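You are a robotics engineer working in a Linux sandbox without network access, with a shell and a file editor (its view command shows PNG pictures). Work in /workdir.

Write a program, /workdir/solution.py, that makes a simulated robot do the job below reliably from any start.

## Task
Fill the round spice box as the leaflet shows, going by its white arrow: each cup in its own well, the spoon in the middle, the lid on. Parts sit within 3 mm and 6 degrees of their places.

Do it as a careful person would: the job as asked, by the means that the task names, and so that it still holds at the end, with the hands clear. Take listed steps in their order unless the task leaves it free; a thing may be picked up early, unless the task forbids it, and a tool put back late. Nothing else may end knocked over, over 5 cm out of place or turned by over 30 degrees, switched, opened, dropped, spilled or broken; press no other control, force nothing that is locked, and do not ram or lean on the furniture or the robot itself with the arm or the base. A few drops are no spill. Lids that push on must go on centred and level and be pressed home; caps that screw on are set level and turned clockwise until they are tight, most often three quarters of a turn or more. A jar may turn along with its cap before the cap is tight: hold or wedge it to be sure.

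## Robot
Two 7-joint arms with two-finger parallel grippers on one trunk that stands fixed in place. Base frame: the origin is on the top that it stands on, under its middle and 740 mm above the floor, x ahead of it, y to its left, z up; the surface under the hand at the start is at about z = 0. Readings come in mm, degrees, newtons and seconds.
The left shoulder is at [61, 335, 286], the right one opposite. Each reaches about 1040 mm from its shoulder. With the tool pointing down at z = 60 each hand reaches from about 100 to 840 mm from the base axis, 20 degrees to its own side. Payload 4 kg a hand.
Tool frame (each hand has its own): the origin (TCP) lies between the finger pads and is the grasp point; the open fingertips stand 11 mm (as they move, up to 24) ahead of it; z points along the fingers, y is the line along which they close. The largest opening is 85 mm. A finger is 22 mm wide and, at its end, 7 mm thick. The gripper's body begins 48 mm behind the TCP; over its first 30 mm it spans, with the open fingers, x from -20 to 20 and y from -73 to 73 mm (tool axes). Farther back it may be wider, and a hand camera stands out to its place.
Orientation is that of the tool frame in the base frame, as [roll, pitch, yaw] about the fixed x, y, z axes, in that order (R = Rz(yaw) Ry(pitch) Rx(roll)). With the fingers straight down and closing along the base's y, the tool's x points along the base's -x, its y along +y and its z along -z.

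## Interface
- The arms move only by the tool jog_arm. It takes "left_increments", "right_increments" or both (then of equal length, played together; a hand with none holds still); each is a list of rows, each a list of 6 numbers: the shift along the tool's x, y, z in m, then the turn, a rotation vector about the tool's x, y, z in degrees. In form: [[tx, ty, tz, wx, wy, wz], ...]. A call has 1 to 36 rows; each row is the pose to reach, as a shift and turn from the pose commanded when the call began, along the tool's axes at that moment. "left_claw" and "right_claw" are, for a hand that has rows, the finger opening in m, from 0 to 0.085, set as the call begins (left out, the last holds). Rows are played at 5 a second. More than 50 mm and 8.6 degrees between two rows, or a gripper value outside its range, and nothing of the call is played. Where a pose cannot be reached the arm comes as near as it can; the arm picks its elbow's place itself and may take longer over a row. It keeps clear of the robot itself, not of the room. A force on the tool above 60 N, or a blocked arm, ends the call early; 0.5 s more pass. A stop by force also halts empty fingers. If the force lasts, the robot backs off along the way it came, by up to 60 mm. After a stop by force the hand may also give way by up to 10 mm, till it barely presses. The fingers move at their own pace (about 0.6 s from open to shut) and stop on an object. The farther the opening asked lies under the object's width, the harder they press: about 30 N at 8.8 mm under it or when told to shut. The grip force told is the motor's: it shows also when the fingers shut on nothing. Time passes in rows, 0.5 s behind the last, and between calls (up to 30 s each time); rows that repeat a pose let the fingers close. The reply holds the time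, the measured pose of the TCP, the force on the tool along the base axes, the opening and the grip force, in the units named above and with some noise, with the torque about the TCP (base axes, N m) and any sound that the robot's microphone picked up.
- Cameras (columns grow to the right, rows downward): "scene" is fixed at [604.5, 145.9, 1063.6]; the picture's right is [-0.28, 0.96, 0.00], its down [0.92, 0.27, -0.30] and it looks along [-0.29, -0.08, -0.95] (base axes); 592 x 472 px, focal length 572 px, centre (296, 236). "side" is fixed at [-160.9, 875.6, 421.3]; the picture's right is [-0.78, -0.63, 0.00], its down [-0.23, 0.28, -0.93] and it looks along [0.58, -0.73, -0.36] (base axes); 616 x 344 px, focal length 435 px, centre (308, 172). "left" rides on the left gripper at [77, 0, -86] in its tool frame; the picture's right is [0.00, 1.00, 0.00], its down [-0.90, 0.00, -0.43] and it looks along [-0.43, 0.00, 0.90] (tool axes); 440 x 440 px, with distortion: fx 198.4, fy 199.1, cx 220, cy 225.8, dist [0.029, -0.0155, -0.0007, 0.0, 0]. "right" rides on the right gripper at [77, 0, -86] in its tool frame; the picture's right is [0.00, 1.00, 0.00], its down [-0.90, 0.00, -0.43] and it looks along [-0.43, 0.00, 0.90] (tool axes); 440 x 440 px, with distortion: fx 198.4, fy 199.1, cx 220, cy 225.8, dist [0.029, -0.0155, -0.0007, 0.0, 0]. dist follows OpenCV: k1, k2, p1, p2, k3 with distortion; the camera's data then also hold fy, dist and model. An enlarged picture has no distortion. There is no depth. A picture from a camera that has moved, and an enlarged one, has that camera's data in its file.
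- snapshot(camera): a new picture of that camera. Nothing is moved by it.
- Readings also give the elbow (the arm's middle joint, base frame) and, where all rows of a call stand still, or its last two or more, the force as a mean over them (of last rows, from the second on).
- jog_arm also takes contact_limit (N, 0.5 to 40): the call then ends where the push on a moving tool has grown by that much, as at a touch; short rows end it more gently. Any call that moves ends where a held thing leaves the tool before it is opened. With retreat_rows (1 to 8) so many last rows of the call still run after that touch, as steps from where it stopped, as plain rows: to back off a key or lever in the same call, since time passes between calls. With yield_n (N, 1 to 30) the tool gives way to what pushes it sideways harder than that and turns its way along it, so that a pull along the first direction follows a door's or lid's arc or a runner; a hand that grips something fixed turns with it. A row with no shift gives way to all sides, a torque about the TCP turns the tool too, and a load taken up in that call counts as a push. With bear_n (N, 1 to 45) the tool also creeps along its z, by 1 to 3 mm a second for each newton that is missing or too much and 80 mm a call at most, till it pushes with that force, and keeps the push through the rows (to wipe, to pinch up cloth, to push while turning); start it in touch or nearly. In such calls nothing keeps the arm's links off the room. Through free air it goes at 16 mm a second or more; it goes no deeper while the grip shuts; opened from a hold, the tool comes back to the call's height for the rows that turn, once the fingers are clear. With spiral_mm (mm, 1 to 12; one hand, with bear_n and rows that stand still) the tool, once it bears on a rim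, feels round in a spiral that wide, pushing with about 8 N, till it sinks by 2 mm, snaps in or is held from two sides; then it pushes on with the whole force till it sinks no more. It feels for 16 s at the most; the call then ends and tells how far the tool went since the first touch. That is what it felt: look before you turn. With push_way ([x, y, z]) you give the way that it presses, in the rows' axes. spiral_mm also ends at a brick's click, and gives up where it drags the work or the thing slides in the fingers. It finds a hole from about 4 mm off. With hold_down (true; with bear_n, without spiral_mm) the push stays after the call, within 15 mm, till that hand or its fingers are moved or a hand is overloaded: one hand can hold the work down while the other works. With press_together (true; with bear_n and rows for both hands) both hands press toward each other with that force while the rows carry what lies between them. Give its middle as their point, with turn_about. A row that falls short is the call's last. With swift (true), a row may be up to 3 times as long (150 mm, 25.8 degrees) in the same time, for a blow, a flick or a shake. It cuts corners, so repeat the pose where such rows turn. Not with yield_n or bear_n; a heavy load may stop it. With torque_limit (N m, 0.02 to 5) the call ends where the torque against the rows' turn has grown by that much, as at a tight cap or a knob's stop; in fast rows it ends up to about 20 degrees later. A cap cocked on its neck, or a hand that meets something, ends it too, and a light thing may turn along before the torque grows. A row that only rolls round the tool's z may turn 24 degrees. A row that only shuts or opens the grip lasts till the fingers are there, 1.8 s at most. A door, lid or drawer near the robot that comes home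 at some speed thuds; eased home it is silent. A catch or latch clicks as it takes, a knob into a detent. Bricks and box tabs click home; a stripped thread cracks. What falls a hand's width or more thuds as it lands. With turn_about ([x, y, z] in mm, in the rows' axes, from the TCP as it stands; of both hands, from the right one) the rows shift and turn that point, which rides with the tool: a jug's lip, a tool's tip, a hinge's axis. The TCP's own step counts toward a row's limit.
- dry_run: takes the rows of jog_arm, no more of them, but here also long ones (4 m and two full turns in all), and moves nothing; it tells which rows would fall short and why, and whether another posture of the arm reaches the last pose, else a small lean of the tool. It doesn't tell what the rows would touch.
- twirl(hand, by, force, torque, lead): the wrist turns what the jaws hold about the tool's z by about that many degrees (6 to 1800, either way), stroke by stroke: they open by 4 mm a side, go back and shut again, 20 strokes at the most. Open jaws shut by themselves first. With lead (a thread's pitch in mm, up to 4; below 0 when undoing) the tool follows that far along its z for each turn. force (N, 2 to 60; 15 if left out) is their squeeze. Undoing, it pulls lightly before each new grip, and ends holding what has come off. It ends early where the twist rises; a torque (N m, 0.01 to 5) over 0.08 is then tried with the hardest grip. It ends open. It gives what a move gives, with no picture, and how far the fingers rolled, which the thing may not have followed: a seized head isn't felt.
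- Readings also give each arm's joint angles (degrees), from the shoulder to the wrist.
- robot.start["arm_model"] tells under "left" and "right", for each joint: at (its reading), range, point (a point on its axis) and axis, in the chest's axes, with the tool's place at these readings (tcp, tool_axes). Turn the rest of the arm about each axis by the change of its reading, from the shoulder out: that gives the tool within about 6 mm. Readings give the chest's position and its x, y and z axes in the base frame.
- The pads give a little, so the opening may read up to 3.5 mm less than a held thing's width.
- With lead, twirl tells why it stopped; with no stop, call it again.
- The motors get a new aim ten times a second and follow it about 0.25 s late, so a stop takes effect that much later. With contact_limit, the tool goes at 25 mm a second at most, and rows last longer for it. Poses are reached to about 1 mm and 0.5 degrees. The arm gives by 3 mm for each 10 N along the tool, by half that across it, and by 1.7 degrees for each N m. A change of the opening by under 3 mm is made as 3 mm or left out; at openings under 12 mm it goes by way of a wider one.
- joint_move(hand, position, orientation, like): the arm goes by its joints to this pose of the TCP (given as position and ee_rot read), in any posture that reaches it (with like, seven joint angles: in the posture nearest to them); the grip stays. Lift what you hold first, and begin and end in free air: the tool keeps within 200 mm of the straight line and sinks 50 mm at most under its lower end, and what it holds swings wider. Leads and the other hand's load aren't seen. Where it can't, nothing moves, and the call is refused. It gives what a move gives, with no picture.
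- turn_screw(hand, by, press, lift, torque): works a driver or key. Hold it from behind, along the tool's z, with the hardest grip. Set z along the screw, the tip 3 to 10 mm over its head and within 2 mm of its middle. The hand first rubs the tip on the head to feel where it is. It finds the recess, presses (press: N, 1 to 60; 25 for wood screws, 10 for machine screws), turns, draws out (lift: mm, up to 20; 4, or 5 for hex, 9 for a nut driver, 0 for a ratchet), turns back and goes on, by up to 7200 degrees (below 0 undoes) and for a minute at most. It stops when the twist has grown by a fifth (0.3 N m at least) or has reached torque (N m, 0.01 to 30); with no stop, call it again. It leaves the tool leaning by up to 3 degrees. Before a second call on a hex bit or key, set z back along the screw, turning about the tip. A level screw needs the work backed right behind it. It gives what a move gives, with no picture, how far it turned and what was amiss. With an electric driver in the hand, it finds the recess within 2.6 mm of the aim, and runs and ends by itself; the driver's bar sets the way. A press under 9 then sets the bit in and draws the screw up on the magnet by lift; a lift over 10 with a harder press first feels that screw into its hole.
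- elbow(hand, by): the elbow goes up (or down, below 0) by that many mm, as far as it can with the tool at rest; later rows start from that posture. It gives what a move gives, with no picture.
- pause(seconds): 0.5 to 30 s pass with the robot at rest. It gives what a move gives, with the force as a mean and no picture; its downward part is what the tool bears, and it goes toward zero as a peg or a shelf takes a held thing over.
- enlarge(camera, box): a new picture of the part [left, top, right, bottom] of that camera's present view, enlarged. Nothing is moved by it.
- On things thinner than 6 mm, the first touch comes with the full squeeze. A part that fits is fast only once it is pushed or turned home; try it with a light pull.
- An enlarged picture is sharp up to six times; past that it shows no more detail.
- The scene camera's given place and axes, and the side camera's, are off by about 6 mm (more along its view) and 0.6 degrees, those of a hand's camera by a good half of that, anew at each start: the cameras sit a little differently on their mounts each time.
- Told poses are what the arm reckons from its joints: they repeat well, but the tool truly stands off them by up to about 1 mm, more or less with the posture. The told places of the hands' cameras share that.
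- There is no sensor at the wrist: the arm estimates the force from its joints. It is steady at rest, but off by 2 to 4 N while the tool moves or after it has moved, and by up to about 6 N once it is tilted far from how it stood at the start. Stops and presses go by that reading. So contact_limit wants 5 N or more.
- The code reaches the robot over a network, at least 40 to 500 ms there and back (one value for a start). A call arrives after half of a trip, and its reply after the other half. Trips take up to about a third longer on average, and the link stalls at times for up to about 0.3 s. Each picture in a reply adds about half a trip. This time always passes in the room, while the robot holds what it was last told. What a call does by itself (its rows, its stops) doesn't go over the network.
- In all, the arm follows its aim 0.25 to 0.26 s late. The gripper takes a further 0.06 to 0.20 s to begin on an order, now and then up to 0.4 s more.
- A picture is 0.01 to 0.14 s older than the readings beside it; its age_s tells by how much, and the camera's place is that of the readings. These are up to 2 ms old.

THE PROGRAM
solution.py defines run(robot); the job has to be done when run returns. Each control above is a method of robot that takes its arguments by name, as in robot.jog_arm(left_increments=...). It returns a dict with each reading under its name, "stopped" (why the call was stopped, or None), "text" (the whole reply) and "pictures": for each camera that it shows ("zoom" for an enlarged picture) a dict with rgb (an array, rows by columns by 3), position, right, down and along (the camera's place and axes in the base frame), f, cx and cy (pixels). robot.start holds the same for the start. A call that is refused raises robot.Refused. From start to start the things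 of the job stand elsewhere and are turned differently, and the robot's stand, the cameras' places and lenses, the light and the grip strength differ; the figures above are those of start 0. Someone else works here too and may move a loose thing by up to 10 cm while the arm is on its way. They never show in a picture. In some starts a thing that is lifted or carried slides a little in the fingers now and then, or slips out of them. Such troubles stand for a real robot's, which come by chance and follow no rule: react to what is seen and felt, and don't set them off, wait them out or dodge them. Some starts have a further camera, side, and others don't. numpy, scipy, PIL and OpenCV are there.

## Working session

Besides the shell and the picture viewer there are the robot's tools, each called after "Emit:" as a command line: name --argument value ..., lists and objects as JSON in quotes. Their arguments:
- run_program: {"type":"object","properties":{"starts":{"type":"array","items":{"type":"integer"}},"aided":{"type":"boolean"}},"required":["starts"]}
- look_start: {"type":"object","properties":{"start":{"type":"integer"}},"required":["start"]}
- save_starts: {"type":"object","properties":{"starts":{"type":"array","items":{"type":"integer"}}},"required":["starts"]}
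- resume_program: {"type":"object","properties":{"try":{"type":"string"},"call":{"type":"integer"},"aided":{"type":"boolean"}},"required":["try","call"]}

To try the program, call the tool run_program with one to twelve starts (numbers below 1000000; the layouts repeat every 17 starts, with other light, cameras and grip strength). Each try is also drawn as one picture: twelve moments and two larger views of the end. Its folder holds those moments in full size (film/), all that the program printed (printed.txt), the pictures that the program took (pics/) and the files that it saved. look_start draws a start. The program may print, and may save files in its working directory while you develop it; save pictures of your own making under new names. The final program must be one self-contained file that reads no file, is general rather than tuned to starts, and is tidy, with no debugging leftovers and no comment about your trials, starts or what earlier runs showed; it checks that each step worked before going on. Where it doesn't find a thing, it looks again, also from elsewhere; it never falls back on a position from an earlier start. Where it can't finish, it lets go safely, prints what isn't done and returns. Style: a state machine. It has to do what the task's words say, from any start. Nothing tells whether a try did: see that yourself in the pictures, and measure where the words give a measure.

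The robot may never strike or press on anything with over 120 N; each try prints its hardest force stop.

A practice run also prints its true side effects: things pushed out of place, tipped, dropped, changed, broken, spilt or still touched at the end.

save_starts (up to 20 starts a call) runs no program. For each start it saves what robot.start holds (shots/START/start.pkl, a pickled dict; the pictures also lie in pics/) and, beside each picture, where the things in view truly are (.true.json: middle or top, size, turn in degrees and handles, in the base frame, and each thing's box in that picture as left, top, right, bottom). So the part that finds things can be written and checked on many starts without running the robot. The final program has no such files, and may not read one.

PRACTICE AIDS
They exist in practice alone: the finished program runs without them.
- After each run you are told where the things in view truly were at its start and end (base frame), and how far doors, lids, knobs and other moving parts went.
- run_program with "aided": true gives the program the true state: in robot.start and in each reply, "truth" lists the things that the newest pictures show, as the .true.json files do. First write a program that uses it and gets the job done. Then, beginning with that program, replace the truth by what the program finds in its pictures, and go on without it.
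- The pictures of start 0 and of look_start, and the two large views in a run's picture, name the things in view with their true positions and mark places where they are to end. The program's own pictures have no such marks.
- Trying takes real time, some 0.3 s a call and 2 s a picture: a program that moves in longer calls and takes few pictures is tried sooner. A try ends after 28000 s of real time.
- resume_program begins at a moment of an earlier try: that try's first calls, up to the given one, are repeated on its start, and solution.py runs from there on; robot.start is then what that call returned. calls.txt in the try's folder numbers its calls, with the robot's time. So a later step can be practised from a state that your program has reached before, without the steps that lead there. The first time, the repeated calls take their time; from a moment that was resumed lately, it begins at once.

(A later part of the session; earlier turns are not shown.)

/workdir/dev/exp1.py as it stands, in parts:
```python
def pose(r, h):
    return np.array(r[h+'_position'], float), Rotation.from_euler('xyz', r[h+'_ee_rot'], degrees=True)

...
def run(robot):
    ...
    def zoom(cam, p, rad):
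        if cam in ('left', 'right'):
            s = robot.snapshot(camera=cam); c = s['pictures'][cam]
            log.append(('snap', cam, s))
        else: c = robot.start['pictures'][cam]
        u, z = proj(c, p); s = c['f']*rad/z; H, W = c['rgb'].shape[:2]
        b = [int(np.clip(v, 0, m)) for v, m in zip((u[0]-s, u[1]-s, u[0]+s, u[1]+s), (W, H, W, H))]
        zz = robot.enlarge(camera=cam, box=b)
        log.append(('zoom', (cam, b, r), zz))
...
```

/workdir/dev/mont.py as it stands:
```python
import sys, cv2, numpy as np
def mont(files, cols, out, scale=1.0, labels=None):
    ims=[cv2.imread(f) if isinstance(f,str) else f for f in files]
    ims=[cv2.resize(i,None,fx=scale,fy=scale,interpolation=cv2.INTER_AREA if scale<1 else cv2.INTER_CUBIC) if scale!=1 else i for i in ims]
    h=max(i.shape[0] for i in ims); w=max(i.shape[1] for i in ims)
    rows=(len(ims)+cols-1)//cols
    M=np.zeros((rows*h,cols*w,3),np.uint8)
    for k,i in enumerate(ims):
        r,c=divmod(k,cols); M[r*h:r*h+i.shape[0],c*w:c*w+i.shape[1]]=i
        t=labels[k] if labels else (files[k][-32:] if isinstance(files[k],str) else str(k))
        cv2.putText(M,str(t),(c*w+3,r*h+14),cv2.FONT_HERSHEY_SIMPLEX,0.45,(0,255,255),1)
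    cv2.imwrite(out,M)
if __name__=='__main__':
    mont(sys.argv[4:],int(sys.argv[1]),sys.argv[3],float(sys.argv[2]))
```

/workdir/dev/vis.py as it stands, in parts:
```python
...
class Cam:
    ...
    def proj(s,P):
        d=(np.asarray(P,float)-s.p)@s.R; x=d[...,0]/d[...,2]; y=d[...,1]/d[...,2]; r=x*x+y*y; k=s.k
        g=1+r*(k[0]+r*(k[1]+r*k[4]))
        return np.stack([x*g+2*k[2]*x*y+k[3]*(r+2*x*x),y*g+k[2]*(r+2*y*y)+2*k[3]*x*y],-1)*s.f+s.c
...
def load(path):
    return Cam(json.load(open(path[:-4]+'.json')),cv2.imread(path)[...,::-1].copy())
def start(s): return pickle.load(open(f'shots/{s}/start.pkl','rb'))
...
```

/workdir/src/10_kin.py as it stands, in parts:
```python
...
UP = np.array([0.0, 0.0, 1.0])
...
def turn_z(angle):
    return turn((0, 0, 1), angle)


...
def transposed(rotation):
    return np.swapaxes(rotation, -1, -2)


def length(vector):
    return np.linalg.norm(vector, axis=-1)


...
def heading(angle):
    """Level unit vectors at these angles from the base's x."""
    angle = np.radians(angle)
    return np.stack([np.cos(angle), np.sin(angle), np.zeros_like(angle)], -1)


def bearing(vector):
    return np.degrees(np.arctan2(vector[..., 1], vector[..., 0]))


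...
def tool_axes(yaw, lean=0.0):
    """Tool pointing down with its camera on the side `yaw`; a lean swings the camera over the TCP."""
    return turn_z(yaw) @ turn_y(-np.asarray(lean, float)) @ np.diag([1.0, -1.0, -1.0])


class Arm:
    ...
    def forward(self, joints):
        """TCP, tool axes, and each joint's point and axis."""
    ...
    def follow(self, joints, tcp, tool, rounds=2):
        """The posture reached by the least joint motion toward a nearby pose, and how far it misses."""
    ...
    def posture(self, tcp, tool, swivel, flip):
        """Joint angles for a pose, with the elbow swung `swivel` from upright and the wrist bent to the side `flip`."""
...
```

View /workdir/dev/m1.png

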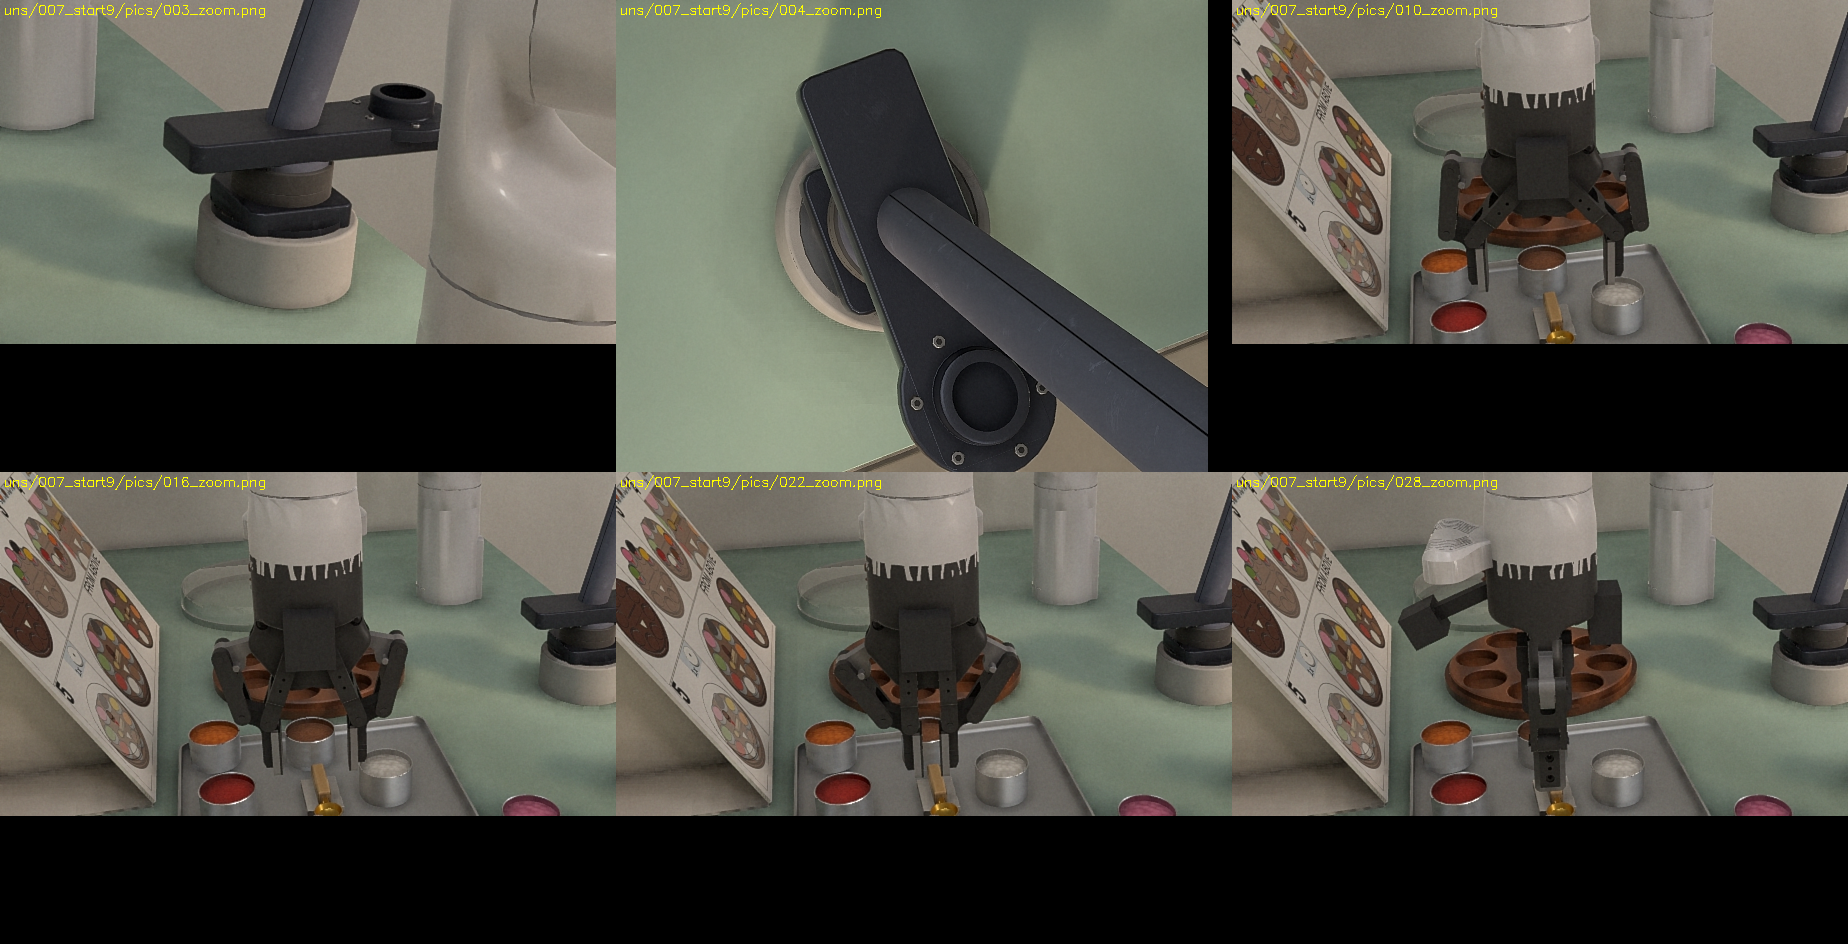

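View /workdir/dev/m2.png

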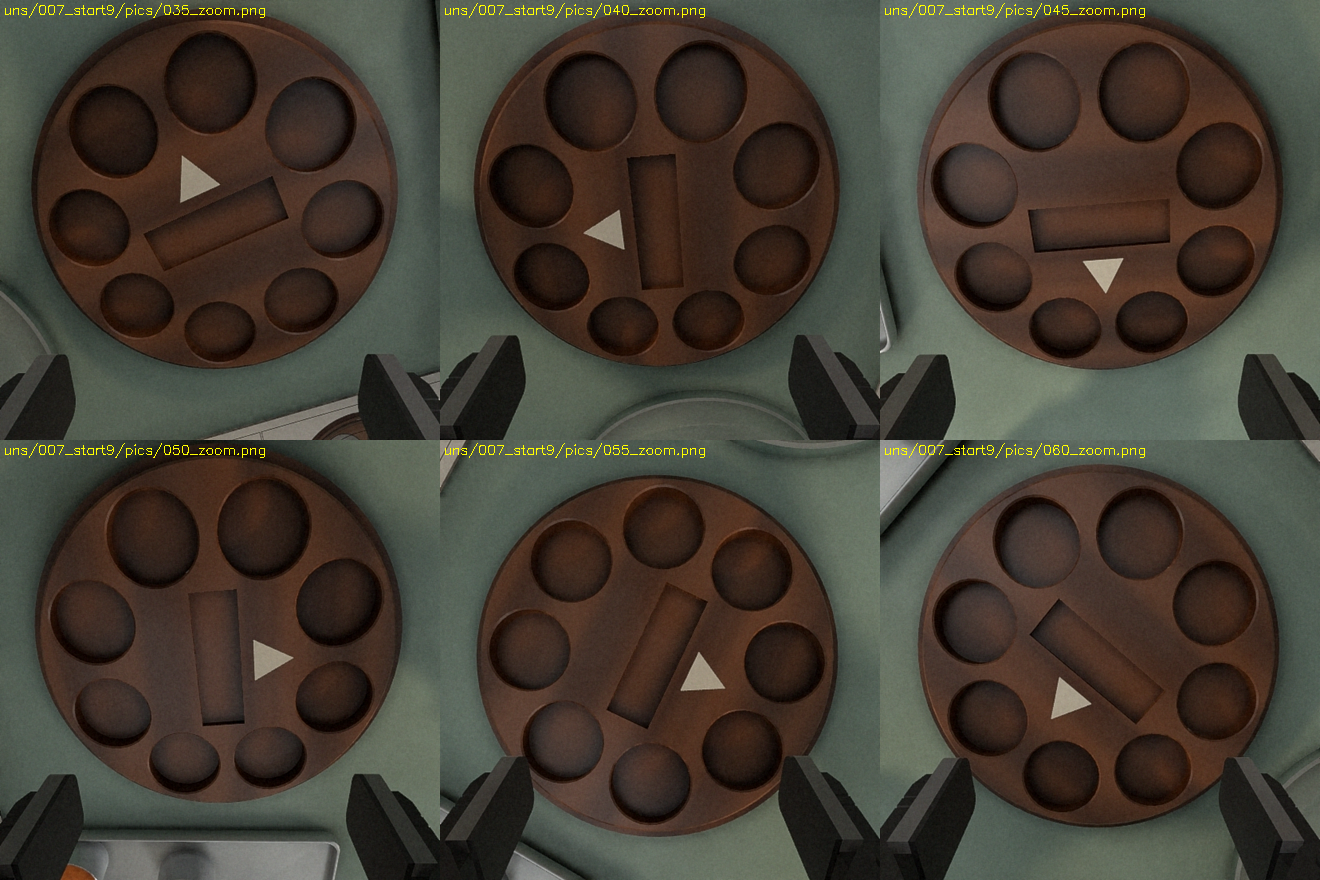

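```bash
cd /workdir; python3 - <<'E'
import sys; sys.path.insert(0,'dev')
from vis import *; from kin import *; from mont import mont
log=pickle.load(open('runs/007_start9/log.pkl','rb'))
Z=[(a,r) for k,a,r in log if k=='zoom']
def plane(c,o,e1,e2,r1,r2,res,grid=20,gain=1.6):
    A,B=np.meshgrid(np.arange(*r1,res),np.arange(*r2,res))
    u=(c.proj(o+A[...,None]*e1+B[...,None]*e2)-0.5).astype(np.float32)
    im=cv2.remap(c.rgb,u[...,0],u[...,1],cv2.INTER_CUBIC)[...,::-1]; im=np.clip(255*(im/255.)**0.7*gain/1.3,0,255).astype(np.uint8).copy()
    ov=im.copy()
    for a in range(int(np.ceil(r1[0]/grid))*grid,r1[1],grid):
        x=int(round((a-r1[0])/res)); cv2.line(ov,(x,0),(x,2000),(0,0,255),1); cv2.putText(im,str(a),(x-8,im.shape[0]-3),0,0.33,(0,255,255)); cv2.putText(ov,str(a),(x-8,im.shape[0]-3),0,0.33,(0,255,255))
    for b in range(int(np.ceil(r2[0]/grid))*grid,r2[1],grid):
        y=int(round((b-r2[0])/res)); cv2.line(ov,(0,y),(2000,y),(0,0,255),1); cv2.putText(im,str(b),(0,y),0,0.33,(0,255,255));cv2.putText(ov,str(b),(0,y),0,0.33,(0,255,255))
    return cv2.addWeighted(im,0.7,ov,0.3,0)
ims=[]
for i in (2,3,4,5):
    (cam,b,r),z=Z[i]; c=Cam(z['pictures']['zoom']); p=np.array(r['left_position']); R=Rot.from_euler('xyz',r['left_ee_rot'],degrees=True).as_matrix()
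    ims.append(plane(c,p,R[:,1] if i<5 else R[:,0],R[:,2],(-90,90) if i<5 else (-70,110),(-190,40),0.4))
c=Cam(Z[0][1]['pictures']['zoom']); ims.append(plane(c,np.zeros(3),np.array([1.,0,0]),np.array([0,0,-1.]),(-130,110),(-200,30),0.55))
c=Cam(Z[1][1]['pictures']['zoom']); ims.append(plane(c,np.array([0,0,112.]),np.array([1.,0,0]),np.array([0,-1.,0]),(-140,100),(-100,100),0.55))
c=Cam(Z[10][1]['pictures']['zoom']); a=np.radians(4); ims.append(plane(c,np.array([303,-107,20.]),np.array([np.cos(a),np.sin(a),0]),np.array([np.sin(a),-np.cos(a),0]),(-120,120),(-120,120),0.54,gain=2))
c=Cam(start(9)['pictures']['side']); ims.append(plane(c,np.zeros(3),np.array([1.,0,0]),np.array([0,0,-1.]),(-300,200),(-600,30),1.15,50))
mont(ims,4,'dev/m1.png')
E
```

```text
(no output)
```

View /workdir/dev/m1.png

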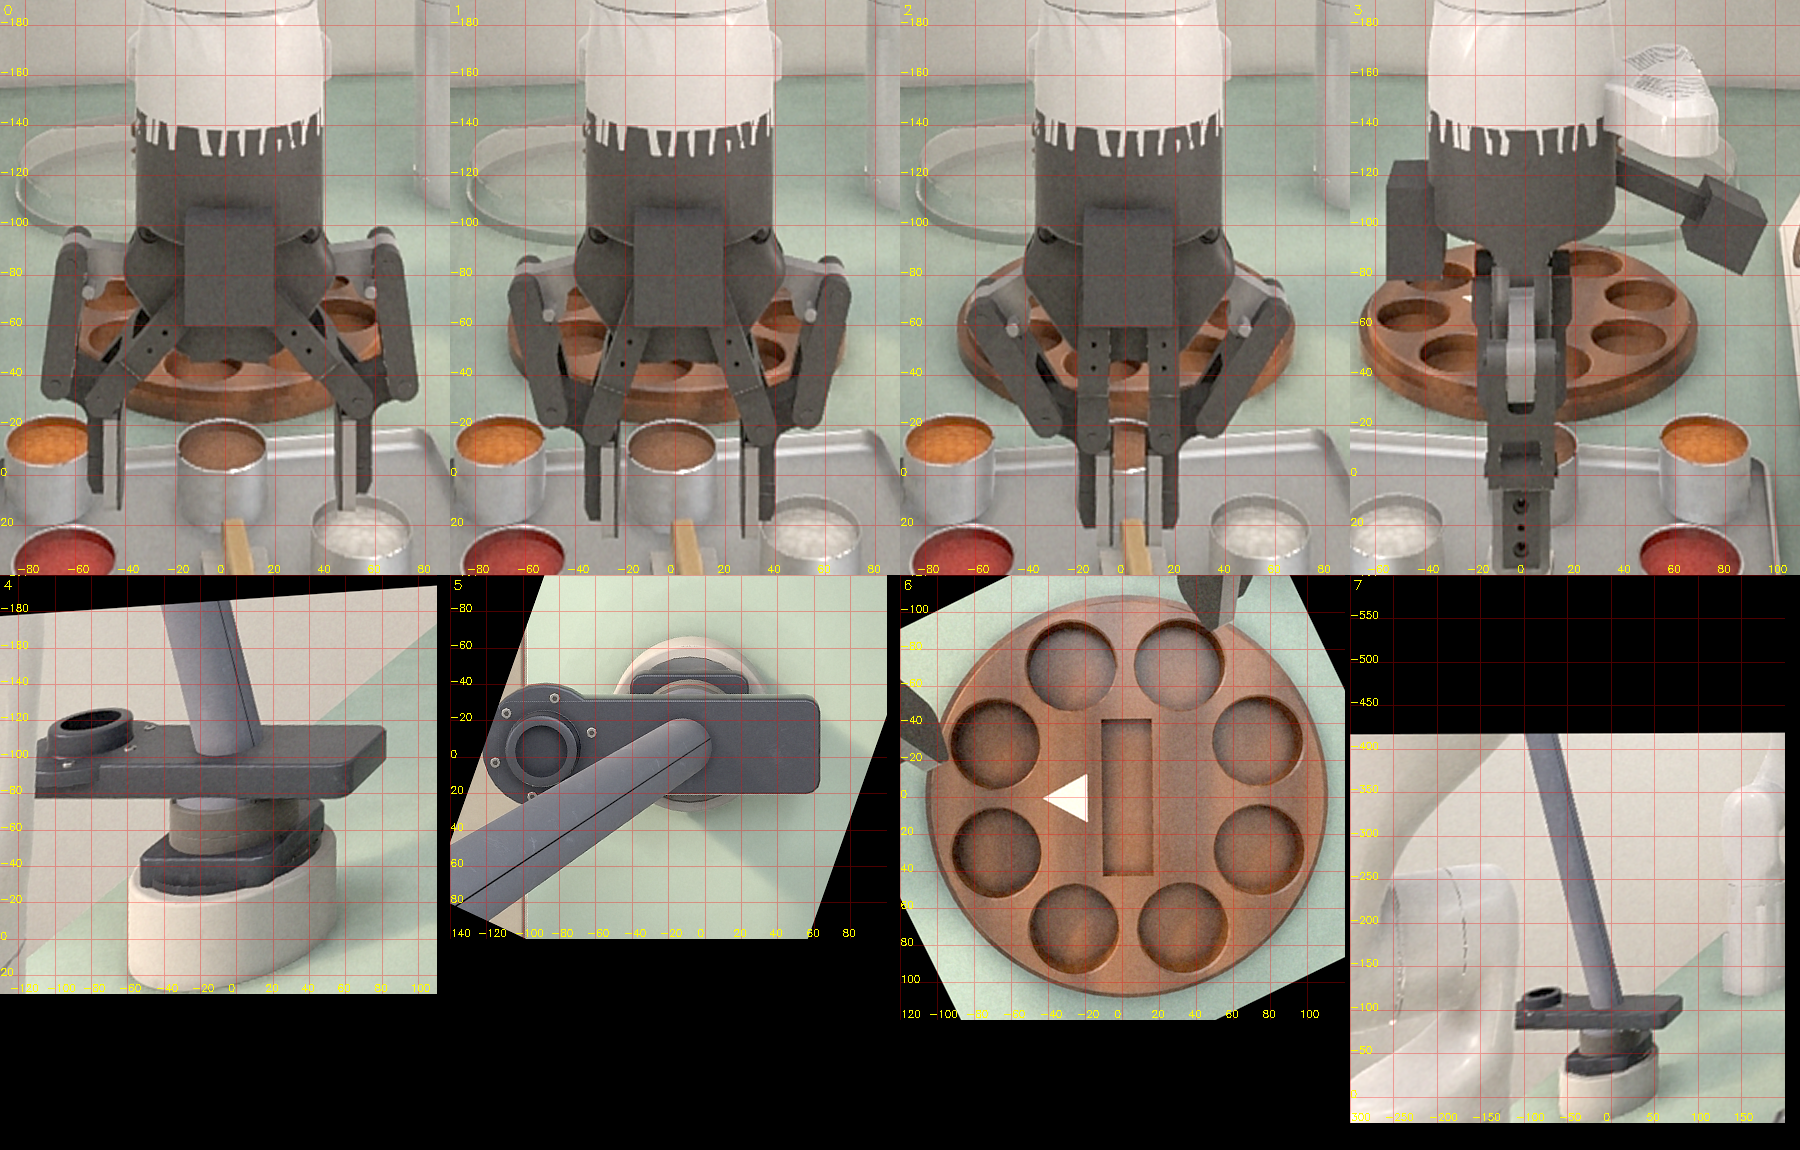

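```bash
cd /workdir; cat > src/00_head.py <<'E'
import cv2
import numpy as np
from scipy import ndimage
from scipy.optimize import least_squares, linear_sum_assignment
from scipy.spatial.transform import Rotation

E
cat > src/20_view.py <<'E'


# ---------------------------------------------------------------- pictures

class View:
    """One picture with its camera; `mount` corrects the told camera by a shift and a turn in its own axes."""

    def __init__(self, picture, mount=(0,) * 6):
        self.image = np.asarray(picture["rgb"], np.float32)
        self.told_position = np.array(picture["position"], float)
        self.told_axes = Rotation.from_matrix(np.array([picture[k] for k in ("right", "down", "along")]).T).as_matrix()
        self.focal = np.array([picture["f"], picture.get("fy", picture["f"])], float)
        self.centre = np.array([picture["cx"], picture["cy"]], float)
        self.distortion = np.array(picture.get("dist", np.zeros(5)), float)
        self.size = np.array(self.image.shape[1::-1])
        self.remount(mount)

    def remount(self, mount):
        self.position = self.told_position + self.told_axes @ np.asarray(mount[:3], float)
        self.axes = self.told_axes @ Rotation.from_rotvec(mount[3:], degrees=True).as_matrix()

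    def project(self, points):
        local = (np.asarray(points, float) - self.position) @ self.axes
        x, y = np.moveaxis(local[..., :2] / np.maximum(local[..., 2:], 1e-3), -1, 0)
        k1, k2, p1, p2, k3 = self.distortion
        r = np.minimum(x * x + y * y, 3.0)
        gain = 1 + r * (k1 + r * (k2 + r * k3))
        bent = [x * gain + 2 * p1 * x * y + p2 * (r + 2 * x * x), y * gain + p1 * (r + 2 * y * y) + 2 * p2 * x * y]
        return np.stack(bent, -1) * self.focal + self.centre

    def rays(self, pixels):
        pixels = np.asarray(pixels, float)
        flat = cv2.undistortPoints(((pixels - self.centre) / self.focal).reshape(-1, 1, 2), np.eye(3), self.distortion)
        return np.concatenate([flat.reshape(pixels.shape), np.ones(pixels.shape[:-1] + (1,))], -1) @ self.axes.T

    def on_level(self, pixels, z):
        rays = self.rays(pixels)
        return self.position + rays * (z - self.position[2]) / np.minimum(rays[..., 2:], -1e-3)

    def shows(self, points, border=2):
        pixels = self.project(points)
        return ((pixels > border) & (pixels < self.size - border)).all(-1)

    def colours(self, points, image=None):
        """The picture's colours where these points appear."""
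        image = self.image if image is None else image
        pixels = np.clip(self.project(points) - 0.5, -5, self.size + 5).astype(np.float32)
        count = pixels.size // 2
        table = np.resize(pixels, (-(-count // 1024), 1024, 2))
        found = cv2.remap(image, table, None, cv2.INTER_LINEAR, borderMode=cv2.BORDER_REPLICATE)
        return found.reshape((-1,) + image.shape[2:])[:count].reshape(pixels.shape[:-1] + image.shape[2:])

    def grain(self, points):
        """Millimetres per pixel at these points."""
        return (np.asarray(points) - self.position) @ self.axes[:, 2] / self.focal[0]


def circle(radius, count, z=0.0):
    """Points on a level circle about the origin, and their outward normals."""
    normals = heading(np.arange(count) * 360.0 / count)
    return radius * normals + z * UP, normals


def polygon(corners, spacing, z, inset=1.5):
    """Points along a counter-clockwise outline, short of its corners, and their outward normals."""
    corners = np.column_stack([corners, np.full(len(corners), z)])
    points, normals = [], []
    for start, end in zip(corners, np.roll(corners, -1, 0)):
        side = length(end - start)
        steps = np.linspace(inset, side - inset, int(side / spacing) + 1)[:, None]
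        points.append(start + steps * (end - start) / side)
        normals.append(np.cross(end - start, UP) / side + 0 * steps)
    return np.concatenate(points), np.concatenate(normals)


def profiles(view, points, normals, reach, width):
    """Offsets along the normals, and the log colours at them, averaged along the outline."""
    step = max(0.4 * float(np.median(view.grain(points))), 0.05)
    offsets = np.arange(-int(reach / step) - 4, int(reach / step) + 5) * step
    tangents = np.cross(normals, UP)
    spots = (points[:, None, None] + offsets[:, None, None] * normals[:, None, None]
             + np.linspace(-width, width, 5)[:, None] * tangents[:, None, None])
    return offsets, np.log(view.colours(spots).mean(2) + 12)


def best_offsets(offsets, response, reach):
    """The offset and height of each row's best peak, preferring near ones."""
    peaks = (response[:, 1:-1] >= response[:, :-2]) & (response[:, 1:-1] > response[:, 2:])
    nearness = np.exp(-0.5 * (offsets[1:-1] / reach) ** 2) * (np.abs(offsets[1:-1]) <= reach)
    score = response[:, 1:-1] * peaks * nearness
    rows, best = np.arange(len(response)), score.argmax(1) + 1
    before, top, after = (response[rows, best + k] for k in (-1, 0, 1))
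    fraction = np.clip(0.5 * (before - after) / np.minimum(before - 2 * top + after, -1e-9), -1, 1)
    return offsets[best] + fraction * (offsets[1] - offsets[0]), np.where(score.max(1) > 0, top, 0.0)


def find_edges(view, points, normals, reach, width=1.0, change=None):
    """How far along its normal each point's edge lies, and its strength; `change` is the colour step sought."""
    offsets, colours = profiles(view, points, normals, reach, width)
    slope = ndimage.gaussian_filter1d(colours, 2.0, axis=1, order=1, mode="nearest") * 7
    response = length(slope) / np.sqrt(3) if change is None else slope @ np.array(change, float)
    offset, strength = best_offsets(offsets, response, reach)
    return offset, strength * view.shows(points + offset[:, None] * normals)
E
cat > dev/lib.py <<'E'
import glob,pickle,json,sys,os
for f in sorted(glob.glob('/workdir/src/*.py')): exec(compile(open(f).read(),f,'exec'))
sys.path.insert(0,'/workdir/dev')
from mont import mont
np.set_printoptions(precision=2,suppress=True,linewidth=200)
def start(s): return pickle.load(open(f'/workdir/shots/{s}/start.pkl','rb'))
def truth(s):
    T={}
    for c in ('scene','left','right','side'):
        try:
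            for t in json.load(open(f'/workdir/shots/{s}/pics/000_{c}.true.json'))['things']: T.setdefault(t['name'],t)
        except FileNotFoundError: pass
    return T
def loadpic(path):
    d=json.load(open(path[:-4]+'.json')); d['rgb']=cv2.imread(path)[...,::-1].copy(); return d
def bgr(im,g=1.0): return np.clip(255*(np.clip(im,0,255)/255.)**g,0,255).astype(np.uint8)[...,::-1].copy()
E
cat > dev/ba.py <<'E'
exec(open('/workdir/dev/lib.py').read())
log=pickle.load(open('runs/007_start9/log.pkl','rb'))
V=[View(r['pictures']['zoom']) for k,a,r in log if k=='zoom' and a[0]=='left']
names='x y yaw ring well sl sw a0 a1 aw Ro'.split()
def model(g):
    x,y,yaw,ring,well,sl,sw,a0,a1,aw,Ro=g
    P=[];N=[];K=[]
    for k in range(8):
        p,n=circle(well,36,20); P.append(p+ring*heading(22.5+45*k)); N.append(n); K+=[0]*36
    p,n=polygon([(-sw,-sl),(sw,-sl),(sw,sl),(-sw,sl)],3,20); P.append(p);N.append(n);K+=[1]*len(p)
    p,n=polygon([(a0,-aw),(a1,0),(a0,aw)],1.5,20.2) ; P.append(p);N.append(n);K+=[2]*len(p)
    R=turn_z(yaw)
    return np.concatenate(P)@R.T+[x,y,0],np.concatenate(N)@R.T,np.array(K)
def polygon(corners, spacing, z, inset=1.5):
    corners = np.column_stack([corners, np.full(len(corners), z)]); P=[];N=[]
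    for a,b in zip(corners,np.roll(corners,-1,0)):
        s=length(b-a); t=np.linspace(0.12,0.88,14)[:,None]; P.append(a+t*(b-a)); N.append(np.cross(b-a,UP)/s+0*t)
    return np.concatenate(P),np.concatenate(N)
g=np.array([303,-107,184,78,25,43,13.5,21,44,13,114.]); m=np.zeros(6)
for reach in (6,5,4,3,2,1.5,1.5):
    obs=[]
    P,N,K=model(g)
    for v in V:
        v.remount(m); o,s=find_edges(v,P,N,reach); obs.append((v.project(P+o[:,None]*N),np.clip(s/0.15,0,1)))
    def res(x):
        P,N,K=model(x[:11]); out=[]
        for v,(u,w) in zip(V,obs):
            v.remount(x[11:]); out.append(((v.on_level(u,20.1)-P)*N).sum(-1)*w)
        return np.r_[np.concatenate(out),x[11:14]/30,x[14:]/3]
    f=least_squares(res,np.r_[g,m],loss='cauchy',f_scale=reach/5); g,m=f.x[:11],f.x[11:]
print(dict(zip(names,g.round(2).tolist())),m)
r=f.fun[:-6].reshape(len(V),-1); print(np.median(abs(r),1), [np.median(abs(r[:,K==k])) for k in range(3)])
ims=[]
R=turn_z(g[2])
for v in V:
    v.remount(m)
    rr,aa=np.meshgrid(np.arange(19,31,0.1),np.arange(0,360,1.),indexing='ij')
    c=R@(g[3]*heading(22.5))+[g[0],g[1],20]; az=bearing(c-v.position)
    im=bgr(v.colours(c+rr[...,None]*heading(aa+az))*2,0.8); im[::10,::8]=255; ims.append(im)
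    rr,aa=np.meshgrid(np.arange(102,122,0.166),np.arange(0,360,1.),indexing='ij')
    c=np.array([g[0],g[1],20]); az=bearing(c-v.position)
    im=bgr(v.colours(c+rr[...,None]*heading(aa+az))*2,0.8); im[::12,::8]=255; ims.append(im)
mont(ims,4,'dev/m1.png',1.2)
E
python3 dev/ba.py
```

```text
{'x': 302.6, 'y': -108.44, 'yaw': 187.14, 'ring': 78.07, 'well': 24.71, 'sl': 43.19, 'sw': 14.06, 'a0': 21.88, 'a1': 46.63, 'aw': 13.49, 'Ro': -8482272475.64} [ 0.37 -0.11 -4.24 -0.09  0.75 -2.45]
[0.24 0.32 0.2  0.28 0.66 0.16] [np.float64(0.2700615717840229), np.float64(0.2704963628000593), np.float64(0.33728500782592097)]
```

View /workdir/dev/m1.png

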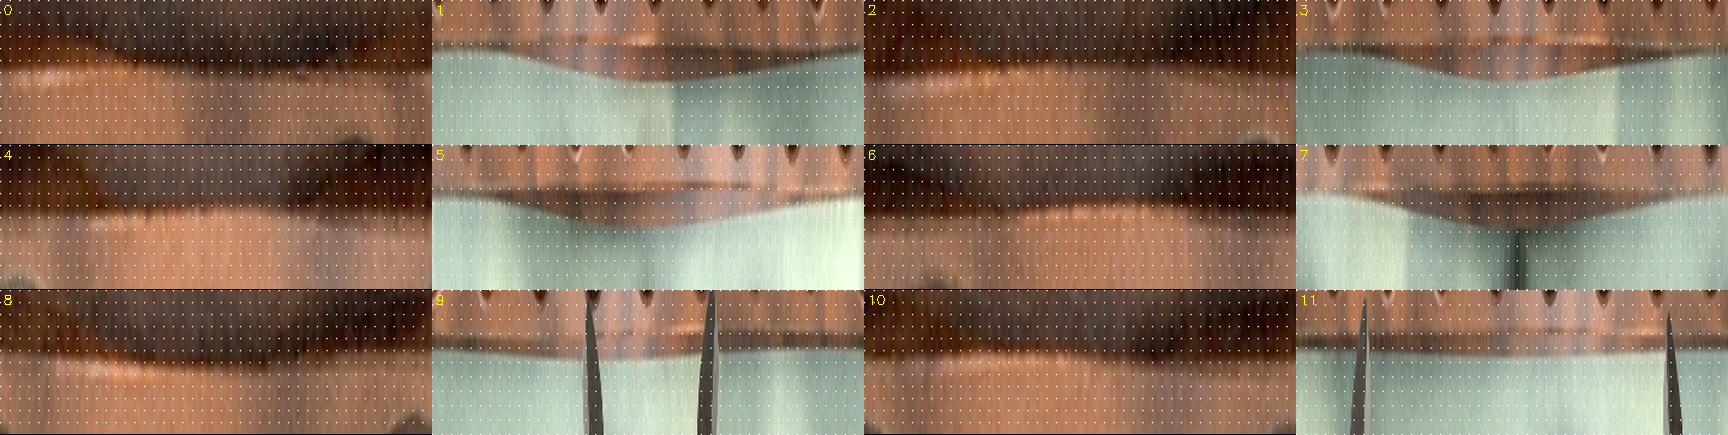

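```bash
cd /workdir; cat > dev/ba.py <<'E'
exec(open('/workdir/dev/lib.py').read())
log=pickle.load(open('runs/007_start9/log.pkl','rb'))
V=[View(r['pictures']['zoom']) for k,a,r in log if k=='zoom' and a[0]=='left']
poses=[(303,-107,184)]*len(V)
for f in ('006','007','033','036'): V.append(View(loadpic(f'runs/004_start13/pics/{f}_zoom.png'))); poses.append((318,-2,181))
names='ring well sl sw a0 a1 aw hl rt wz'.split()
def polygon(corners, spacing, z, inset=1.5):
    corners = np.column_stack([corners, np.full(len(corners), z)]); P=[];N=[]
    for a,b in zip(corners,np.roll(corners,-1,0)):
        s=length(b-a); t=np.linspace(0.12,0.88,14)[:,None]; P.append(a+t*(b-a)); N.append(np.cross(b-a,UP)/s+0*t)
    return np.concatenate(P),np.concatenate(N)
def model(g,pose,v):
    ring,well,sl,sw,a0,a1,aw,hl,rt,wz=g
    P=[];N=[];K=[]
    for k in range(8):
        p,n=circle(well,36,wz); P.append(p+ring*heading(22.5+45*k)); N.append(n); K+=[0]*36
    p,n=polygon([(-sw,-sl),(sw,-sl),(sw,sl),(-sw,sl)],3,20); P.append(p);N.append(n);K+=[1]*len(p)
    p,n=polygon([(a0,-aw),(a1,0),(a0,aw)],1.5,20.2) ; P.append(p);N.append(n);K+=[2]*len(p)
    R=turn_z(pose[2]); c=np.array([pose[0],pose[1],0]); cam=(v.position-c)@R
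    n=heading(np.arange(120)*3.)
    opts=np.stack([114*n,114*n+hl*UP,rt*n+20*UP]); d=opts-cam; out=((cam+d*(-cam[2]/d[...,2:]))*n).sum(-1)
    b=out.argmax(0); P.append(opts[b,np.arange(120)]); N.append(n); K+=list(3+b)
    return np.concatenate(P)@R.T+c,np.concatenate(N)@R.T,np.array(K)
g=np.array([78,25,43,14,21,46,13.3,12,109,19.5]); M=np.zeros((len(V),6))
for reach in (10,8,6,5,4,3,2,1.5,1.5,1.2,1.2):
    obs=[]
    for v,m,ps in zip(V,M,poses):
        v.remount(m); P,N,K=model(g,ps,v); o,s=find_edges(v,P,N,reach,change=(1/3,1/3,1/3)); 
        o2,s2=find_edges(v,P,N,reach,change=(-1/3,-1/3,-1/3)); o[K==2]=o2[K==2]; s[K==2]=s2[K==2]
        o2,s2=find_edges(v,P,N,reach,change=(-.3,.8,.3)); o[K>2]=o2[K>2]; s[K>2]=s2[K>2]
        obs.append((v.project(P+o[:,None]*N),np.clip(s/0.25,0,1)))
    def res(x):
        out=[]; gg=x[:10] if reach<3 else g
        for v,(u,w),m,ps in zip(V,obs,x[10:].reshape(-1,6),poses):
            v.remount(m); P,N,K=model(gg,ps,v); d=v.rays(u); q=v.position+d*(P[:,2:]-v.position[2])/d[:,2:]; out.append(((q-P)*N).sum(-1)*w)
        return np.r_[np.concatenate(out),(x[10:].reshape(-1,6)/[20,20,20,2,2,2]).ravel(),(x[:10]-g)*0.01]
    f=least_squares(res,np.r_[g,M.ravel()],loss='cauchy',f_scale=reach/6,max_nfev=15); g,M=f.x[:10],f.x[10:].reshape(-1,6)
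print(dict(zip(names,g.round(2).tolist()))); print(M)
r=f.fun[:-10-M.size].reshape(len(V),-1); print(np.median(abs(r),1), [np.median(abs(r[:,K==k])).round(2) for k in range(3)])
ims=[]
for v,m,ps in list(zip(V,M,poses))[2:]:
    v.remount(m); R=turn_z(ps[2])
    rr,aa=np.meshgrid(np.arange(19,31,0.1),np.arange(0,360,1.),indexing='ij')
    c=R@(g[0]*heading(22.5))+[ps[0],ps[1],20]; az=bearing(c-v.position)
    im=bgr(v.colours(c+rr[...,None]*heading(aa+az))*2,0.8); im[::10,::8]=255; ims.append(im)
    rr,aa=np.meshgrid(np.arange(102,122,1/6),np.arange(0,360,1.),indexing='ij')
    c=np.array([ps[0],ps[1],20]); az=bearing(c-v.position)
    im=bgr(v.colours(c+rr[...,None]*heading(aa+az))*2,0.8); im[::12,::8]=255; ims.append(im)
mont(ims,4,'dev/m1.png',1.2)
E
time python3 dev/ba.py
```

```text
{'ring': 78.13, 'well': 24.7, 'sl': 42.97, 'sw': 13.93, 'a0': 21.64, 'a1': 46.52, 'aw': 13.53, 'hl': 12.19, 'rt': 106.4, 'wz': 18.69}
[[  2.86  -0.13  -2.96  -0.02   0.07   0.63]
 [  2.15  -0.57  -3.42   0.21  -0.04   0.59]
 [  0.75  -0.08  -2.99   0.08  -0.13   0.44]
 [  1.43   0.8   -2.17  -0.08  -0.06   0.49]
 [  1.46   0.75  -2.97  -0.13   0.14   0.69]
 [  1.6   -0.95  -3.4    0.05   0.01   0.56]
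 [ -0.24   5.01  -0.66  -0.21  -0.11  -0.68]
 [ 11.47   1.68  -9.21   0.15  -0.5   -0.  ]
 [ -2.6   -0.31 -10.66   0.01   0.37  -0.11]
 [ -4.27  -0.47 -11.21  -0.     0.49   0.06]]
[0.07 0.09 0.09 0.1  0.07 0.06 0.09 0.09 0.06 0.12] [np.float64(0.11), np.float64(0.08), np.float64(0.06)]
real	2m7.653s
user	2m19.624s
sys	0m1.032s
```

View /workdir/dev/m1.png

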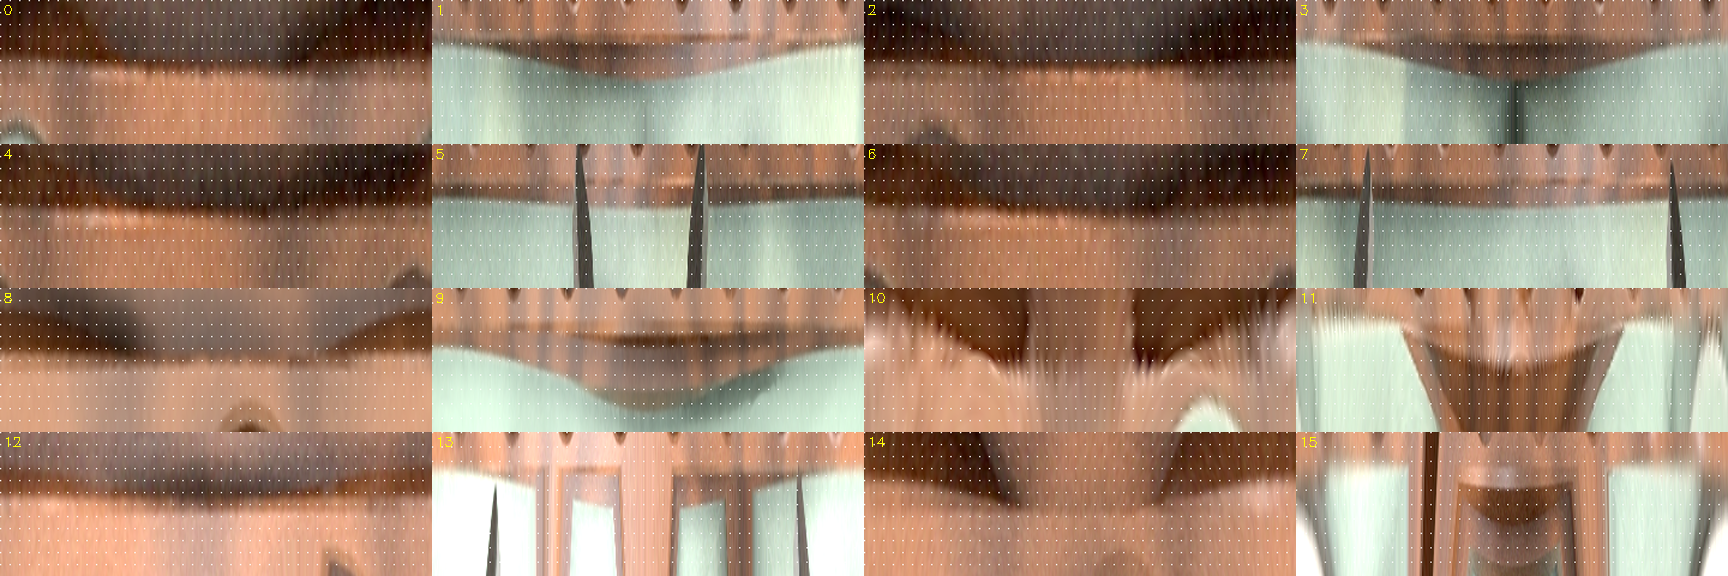

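```bash
cd /workdir; cat > src/05_const.py <<'E'
HANDS = ("left", "right")

# The parts, in mm. The box's own x axis is the way its arrow points.
BOX_RADIUS, BOX_TOP, LEDGE_TOP, PLATEAU_RADIUS = 114.0, 20.0, 12.2, 106.4
WELL_RING, WELL_RADIUS, WELL_LIP, WELL_FLOOR = 78.1, 24.7, 18.7, 10.0
WELL_ANGLES = -112.5 - 45.0 * np.arange(8)  # the leaflet's order: the four far wells, then the four near ones
SLOT = [(-13.9, -43.0), (13.9, -43.0), (13.9, 43.0), (-13.9, 43.0)]
SLOT_FLOOR = 15.0
ARROW = [(21.6, -13.5), (46.5, 0.0), (21.6, 13.5)]
CUP_RADIUS, CUP_HEIGHT, TRAY_FLOOR = 24.0, 32.0, 4.0
SPOON_HEIGHT, SPOON_REST = 13.0, 11.0
LID_RADIUS, LID_SKIRT, LID_HEIGHT, KNOB_RADIUS = 112.5, 42.0, 61.0, 10.5
SHEET_WIDTH, SHEET_HEIGHT, SHEET_SLOPE = 420.0, 297.0, 62.0


E
cat > src/12_room.py <<'E'


# ---------------------------------------------------------------- bodies and obstacles

def finger_tip(width):
    """How far the fingertips stand ahead of the TCP at this opening."""
    return min(24.0, np.sqrt(57.0 ** 2 - (width / 2 - 5.0) ** 2) - 32.0)


def hand_parts(width):
    """The hand as convex parts, each an array of balls (x, y, z, radius) in the tool frame."""
    tip, half = finger_tip(width), width / 2
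    parts = []
    for side in (-1, 1):
        parts.append([(x, side * (half + y), tip - 2, 2) for x in (-9, 0, 9) for y in (2, 5)]
                     + [(x, side * (half + 7), tip - z, 6) for x in (-6, 6) for z in (12, 22, 32)])
        parts.append([(x, side * (half + y), tip - 47, 11) for x in (-8, 8) for y in (10, 22)]
                     + [(0, side * (half + 22 + k * (36 - half)), tip - 47 - k * (39 + tip), 16) for k in (0.3, 0.65, 1)])
    parts.append([(0, y, -68, 22) for y in (-22, 0, 22)])
    parts.append([(-44, y, z, 16) for y in (-8, 8) for z in (-90, -112)])
    parts.append([(80, 0, -100, 23), (55, 0, -113, 10)])
    parts.append([(57, y, -150, 26) for y in (-26, 0, 26)])
    parts.append([(0, 0, z, radius) for z, radius in ((-120, 42), (-150, 42), (-185, 44), (-220, 48), (-260, 52))])
    return [np.array(part, float) for part in parts]


def placed(balls, origin, axes):
    """Balls given in a frame, for an array of poses of that frame."""
    centres = balls[:, :3] @ transposed(axes) + origin[..., None, :]
    return np.concatenate([centres, np.broadcast_to(balls[:, 3:], centres.shape[:-1] + (1,))], -1)


def link_balls(points):
    """Balls along the upper arm (the first six) and the forearm."""
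    shoulder, elbow, wrist = (points[..., i, None, :] for i in (1, 3, 5))
    upper = shoulder + np.linspace(0, 1, 7)[:-1, None] * (elbow - shoulder)
    fore = elbow + np.linspace(0, 1, 6)[:, None] * (wrist - elbow)
    centres = np.concatenate([upper, fore], -2)
    radii = np.array([72, 68, 52, 50, 52, 66, 70, 62, 48, 46, 56, 60], float)
    return np.concatenate([centres, np.broadcast_to(radii[:, None], centres.shape[:-1] + (1,))], -1)


def column(foot, radius, top):
    return "column", (foot[0], foot[1], radius, top)


def block(centre, axes, half_size):
    return "block", (np.array(centre, float), axes, np.array(half_size, float))


def rod(start, end, radius):
    return "rod", (np.array(start, float), np.array(end, float), radius)


def wall(normal, offset):
    return "wall", (np.array(normal, float), offset)


def distance_to(obstacle, points):
    kind, shape = obstacle
    if kind == "wall":
        return shape[1] - points @ shape[0]
    if kind == "rod":
        start, end, radius = shape
        share = np.clip((points - start) @ (end - start) / max(length(end - start) ** 2, 1e-9), 0, 1)
        return length(points - start - share[..., None] * (end - start)) - radius
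    if kind == "column":
        x, y, radius, top = shape
        beyond = np.stack([np.hypot(points[..., 0] - x, points[..., 1] - y) - radius, points[..., 2] - top], -1)
    else:
        beyond = np.abs((points - shape[0]) @ shape[1]) - shape[2]
    return length(np.maximum(beyond, 0)) + np.minimum(beyond.max(-1), 0)


def gaps(obstacles, balls, horizon=30.0):
    """For each set of balls, its gap to each obstacle, up to the horizon."""
    sets = balls.reshape(-1, *balls.shape[-2:])
    result = np.full((len(sets), len(obstacles) + 1), horizon)
    for first in range(0, sets.shape[1], 6):
        group = sets[:, first:first + 6]
        middle = group[..., :3].mean(1)
        size = (length(group[..., :3] - middle[:, None]) + group[..., 3]).max(1)
        for i, obstacle in enumerate(obstacles):
            near = np.flatnonzero(distance_to(obstacle, middle) - size < horizon)
            if len(near):
                gap = (distance_to(obstacle, group[near, :, :3]) - group[near, :, 3]).min(1)
                result[near, i] = np.minimum(result[near, i], gap)
    return result.reshape(balls.shape[:-2] + (-1,))


def crowding(gap):
    """A cost that grows as the gaps along the last axis close, and soars once one is shut."""
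    return (40 * np.exp(-np.maximum(gap, 0) / 5) + np.where(gap < 0, BLOCKED - 50 * gap, 0)).sum(-1)


BLOCKED = 1000.0
TABLE = wall(-UP, 0.0)
MAST = [column((0, 0), 56, 75), block((-28, 0, 104), np.eye(3), (97, 36, 23)), rod((0, 0, 110), (-245, 0, 1000), 28)]
E
cat > src/14_plan.py <<'E'


# ---------------------------------------------------------------- motion planning

def spread(start, end, count):
    """Evenly spaced steps from start to end, along a new next-to-last axis."""
    return start[..., None, :] + np.linspace(0, 1, count)[:, None] * (end - start)[..., None, :]


def through(corners, count):
    """Steps along straight pieces through the corners (next-to-last axis), the first corner left out."""
    steps = spread(corners[..., :-1, :], corners[..., 1:, :], count + 1)[..., 1:, :]
    return steps.reshape(corners.shape[:-2] + (-1, corners.shape[-1]))


def pose_axes(pose):
    """A pose is (x, y, z, yaw, lean)."""
    return tool_axes(pose[..., 3], pose[..., 4])


def shifted(pose, shift):
    return pose + np.concatenate([shift, np.zeros(np.shape(shift)[:-1] + (2,))], -1)


class Planner:
    """Finds clear postures and paths for one arm among given obstacles."""

    def __init__(self, arm, obstacles):
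        self.arm, self.obstacles = arm, obstacles
        self.random = np.random.default_rng()

    def hand_cost(self, poses, width):
        """Crowding of the hand alone along paths of poses."""
        balls = placed(np.concatenate(hand_parts(width)), poses[..., :3], pose_axes(poses))
        return crowding(gaps(self.obstacles + [column(self.arm.base, 54, 230)], balls).min(-2))

    def arm_cost(self, joints, width, load=None):
        """Crowding of the arm, with the hand's load, along paths of postures, and nearness to the joint limits."""
        tcp, tool, points, _ = self.arm.forward(joints)
        hand, links = placed(np.concatenate(hand_parts(width)), tcp, tool), link_balls(points)
        if load is not None:
            hand = np.concatenate([hand, placed(load, tcp, tool)], -2)
        outer = np.concatenate([hand, links[..., 9:, :]], -2)
        upper = links[..., None, :4, :]
        own = (length(outer[..., -15:, None, :3] - upper[..., :3]) - outer[..., -15:, None, 3] - upper[..., 3]).min((-1, -2))
        gap = np.concatenate([gaps(self.obstacles, np.concatenate([links[..., 1:, :], hand], -2)),
                              gaps([column(self.arm.base, 54, 230), rod(*self.arm.points[[1, 1]], 70)], outer),
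                              own[..., None]], -1)
        slack = self.arm.slack(joints).min(-1)
        return crowding(gap.min(-2)) + crowding(slack[..., None] - 3)

    def postures(self, poses, width):
        """For each usable way to hold each pose: the pose's index, the joint angles and a cost."""
        index, swivel, flip = (a.ravel() for a in np.meshgrid(np.arange(len(poses)), (0, -20, 20, -45, 45), (1, -1)))
        joints, miss = self.arm.posture(poses[index, :3], pose_axes(poses[index]), swivel, flip)
        usable = (miss < 0.5) & (self.arm.slack(joints) > 4) & (np.abs(joints[:, 3]) > 22)
        index, swivel, joints = index[usable], swivel[usable], joints[usable]
        if not len(index):
            return index, joints, np.zeros(0)
        cost = self.arm_cost(joints[:, None], width) + 0.15 * np.abs(swivel) + 10 * np.exp(-np.abs(joints[:, 5]) / 12)
        order = np.argsort(cost)[:np.sum(cost < BLOCKED)]
        return index[order], joints[order], cost[order]

    def track(self, joints, poses):
        """The postures that the arm takes along paths of poses, and a cost for falling short or whipping round."""
        taken, worst, axes = [joints], 0, pose_axes(poses)
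        for k in range(poses.shape[-2]):
            joints, miss = self.arm.follow(joints, poses[..., k, :3], axes[..., k, :, :])
            worst = np.maximum(worst, miss)
            taken.append(joints)
        taken = np.stack(taken, -2)
        travel = np.abs(np.diff(taken, axis=-2))
        stretched = np.abs(taken[..., 3]).min(-1) < 18
        whipping = np.maximum(travel[..., :6].max((-1, -2)) - 12, 0)
        return taken, BLOCKED * ((worst > 2.0) | stretched) + 0.03 * travel.sum((-1, -2)) + 4 * whipping

    def search(self, start, end, scatter, cost_of, good=60.0):
        """Corners of the cheapest path found from start to end: straight if that is good, else by two detour points."""
        best = spread(start, end, 4)
        best_cost = cost_of(best[None])[0]
        if best_cost < good:
            return best[[0, 3]], best_cost
        for scale in (0.5, 1.0, 1.5, 1.0, 0.6, 1.5, 1.0, 0.5):
            tries = np.repeat(best[None], 90, 0)
            noise = self.random.normal(size=(90, 3, len(start))) * scatter * scale * self.random.random((90, 1, 1))
            tries[:, 1:3] += noise[:, :2] + noise[:, 2:]
            costs = cost_of(tries)
            if costs.min() < best_cost:
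                best, best_cost = tries[costs.argmin()], costs.min()
            if best_cost < 2 * good:
                break
        return best, best_cost

    def joint_path(self, start, end, width):
        """Postures to pass through with the empty hand, or None."""
        ends = self.arm_cost(np.array([start, end])[:, None], width)

        def cost_of(corners):
            steps = through(corners, 10)
            if ends[0] >= BLOCKED:
                steps = steps[:, 4:]
            return self.arm_cost(steps, width) - ends[ends < BLOCKED].sum() + 0.02 * np.abs(np.diff(corners, axis=1)).sum((1, 2))

        corners, cost = self.search(start, end, np.array([25, 20, 20, 20, 15, 20, 15.0]), cost_of, good=25.0)
        return corners[1:] if cost + ends[ends < BLOCKED].sum() < BLOCKED else None

    def carry_cost(self, joints, corners, drop, part):
        """Cost of carrying a part through the corners and lowering it by `drop` at the last one."""
        load = part.held_balls(corners[0, 0, 4], corners[..., 0, 3].flat[0])
        taken, cost = self.track(joints, through(corners, max(5, 24 // (corners.shape[1] - 1))))
        cost = cost + self.arm_cost(taken[:, 1:], part.width, load)
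        last = corners[:, -1]
        taken, lowering = self.track(taken[:, -1], spread(last, shifted(last, -drop * UP), 3)[:, 1:])
        return cost + lowering + self.arm_cost(taken, part.release_width)
E
```

```text
(no output)
```

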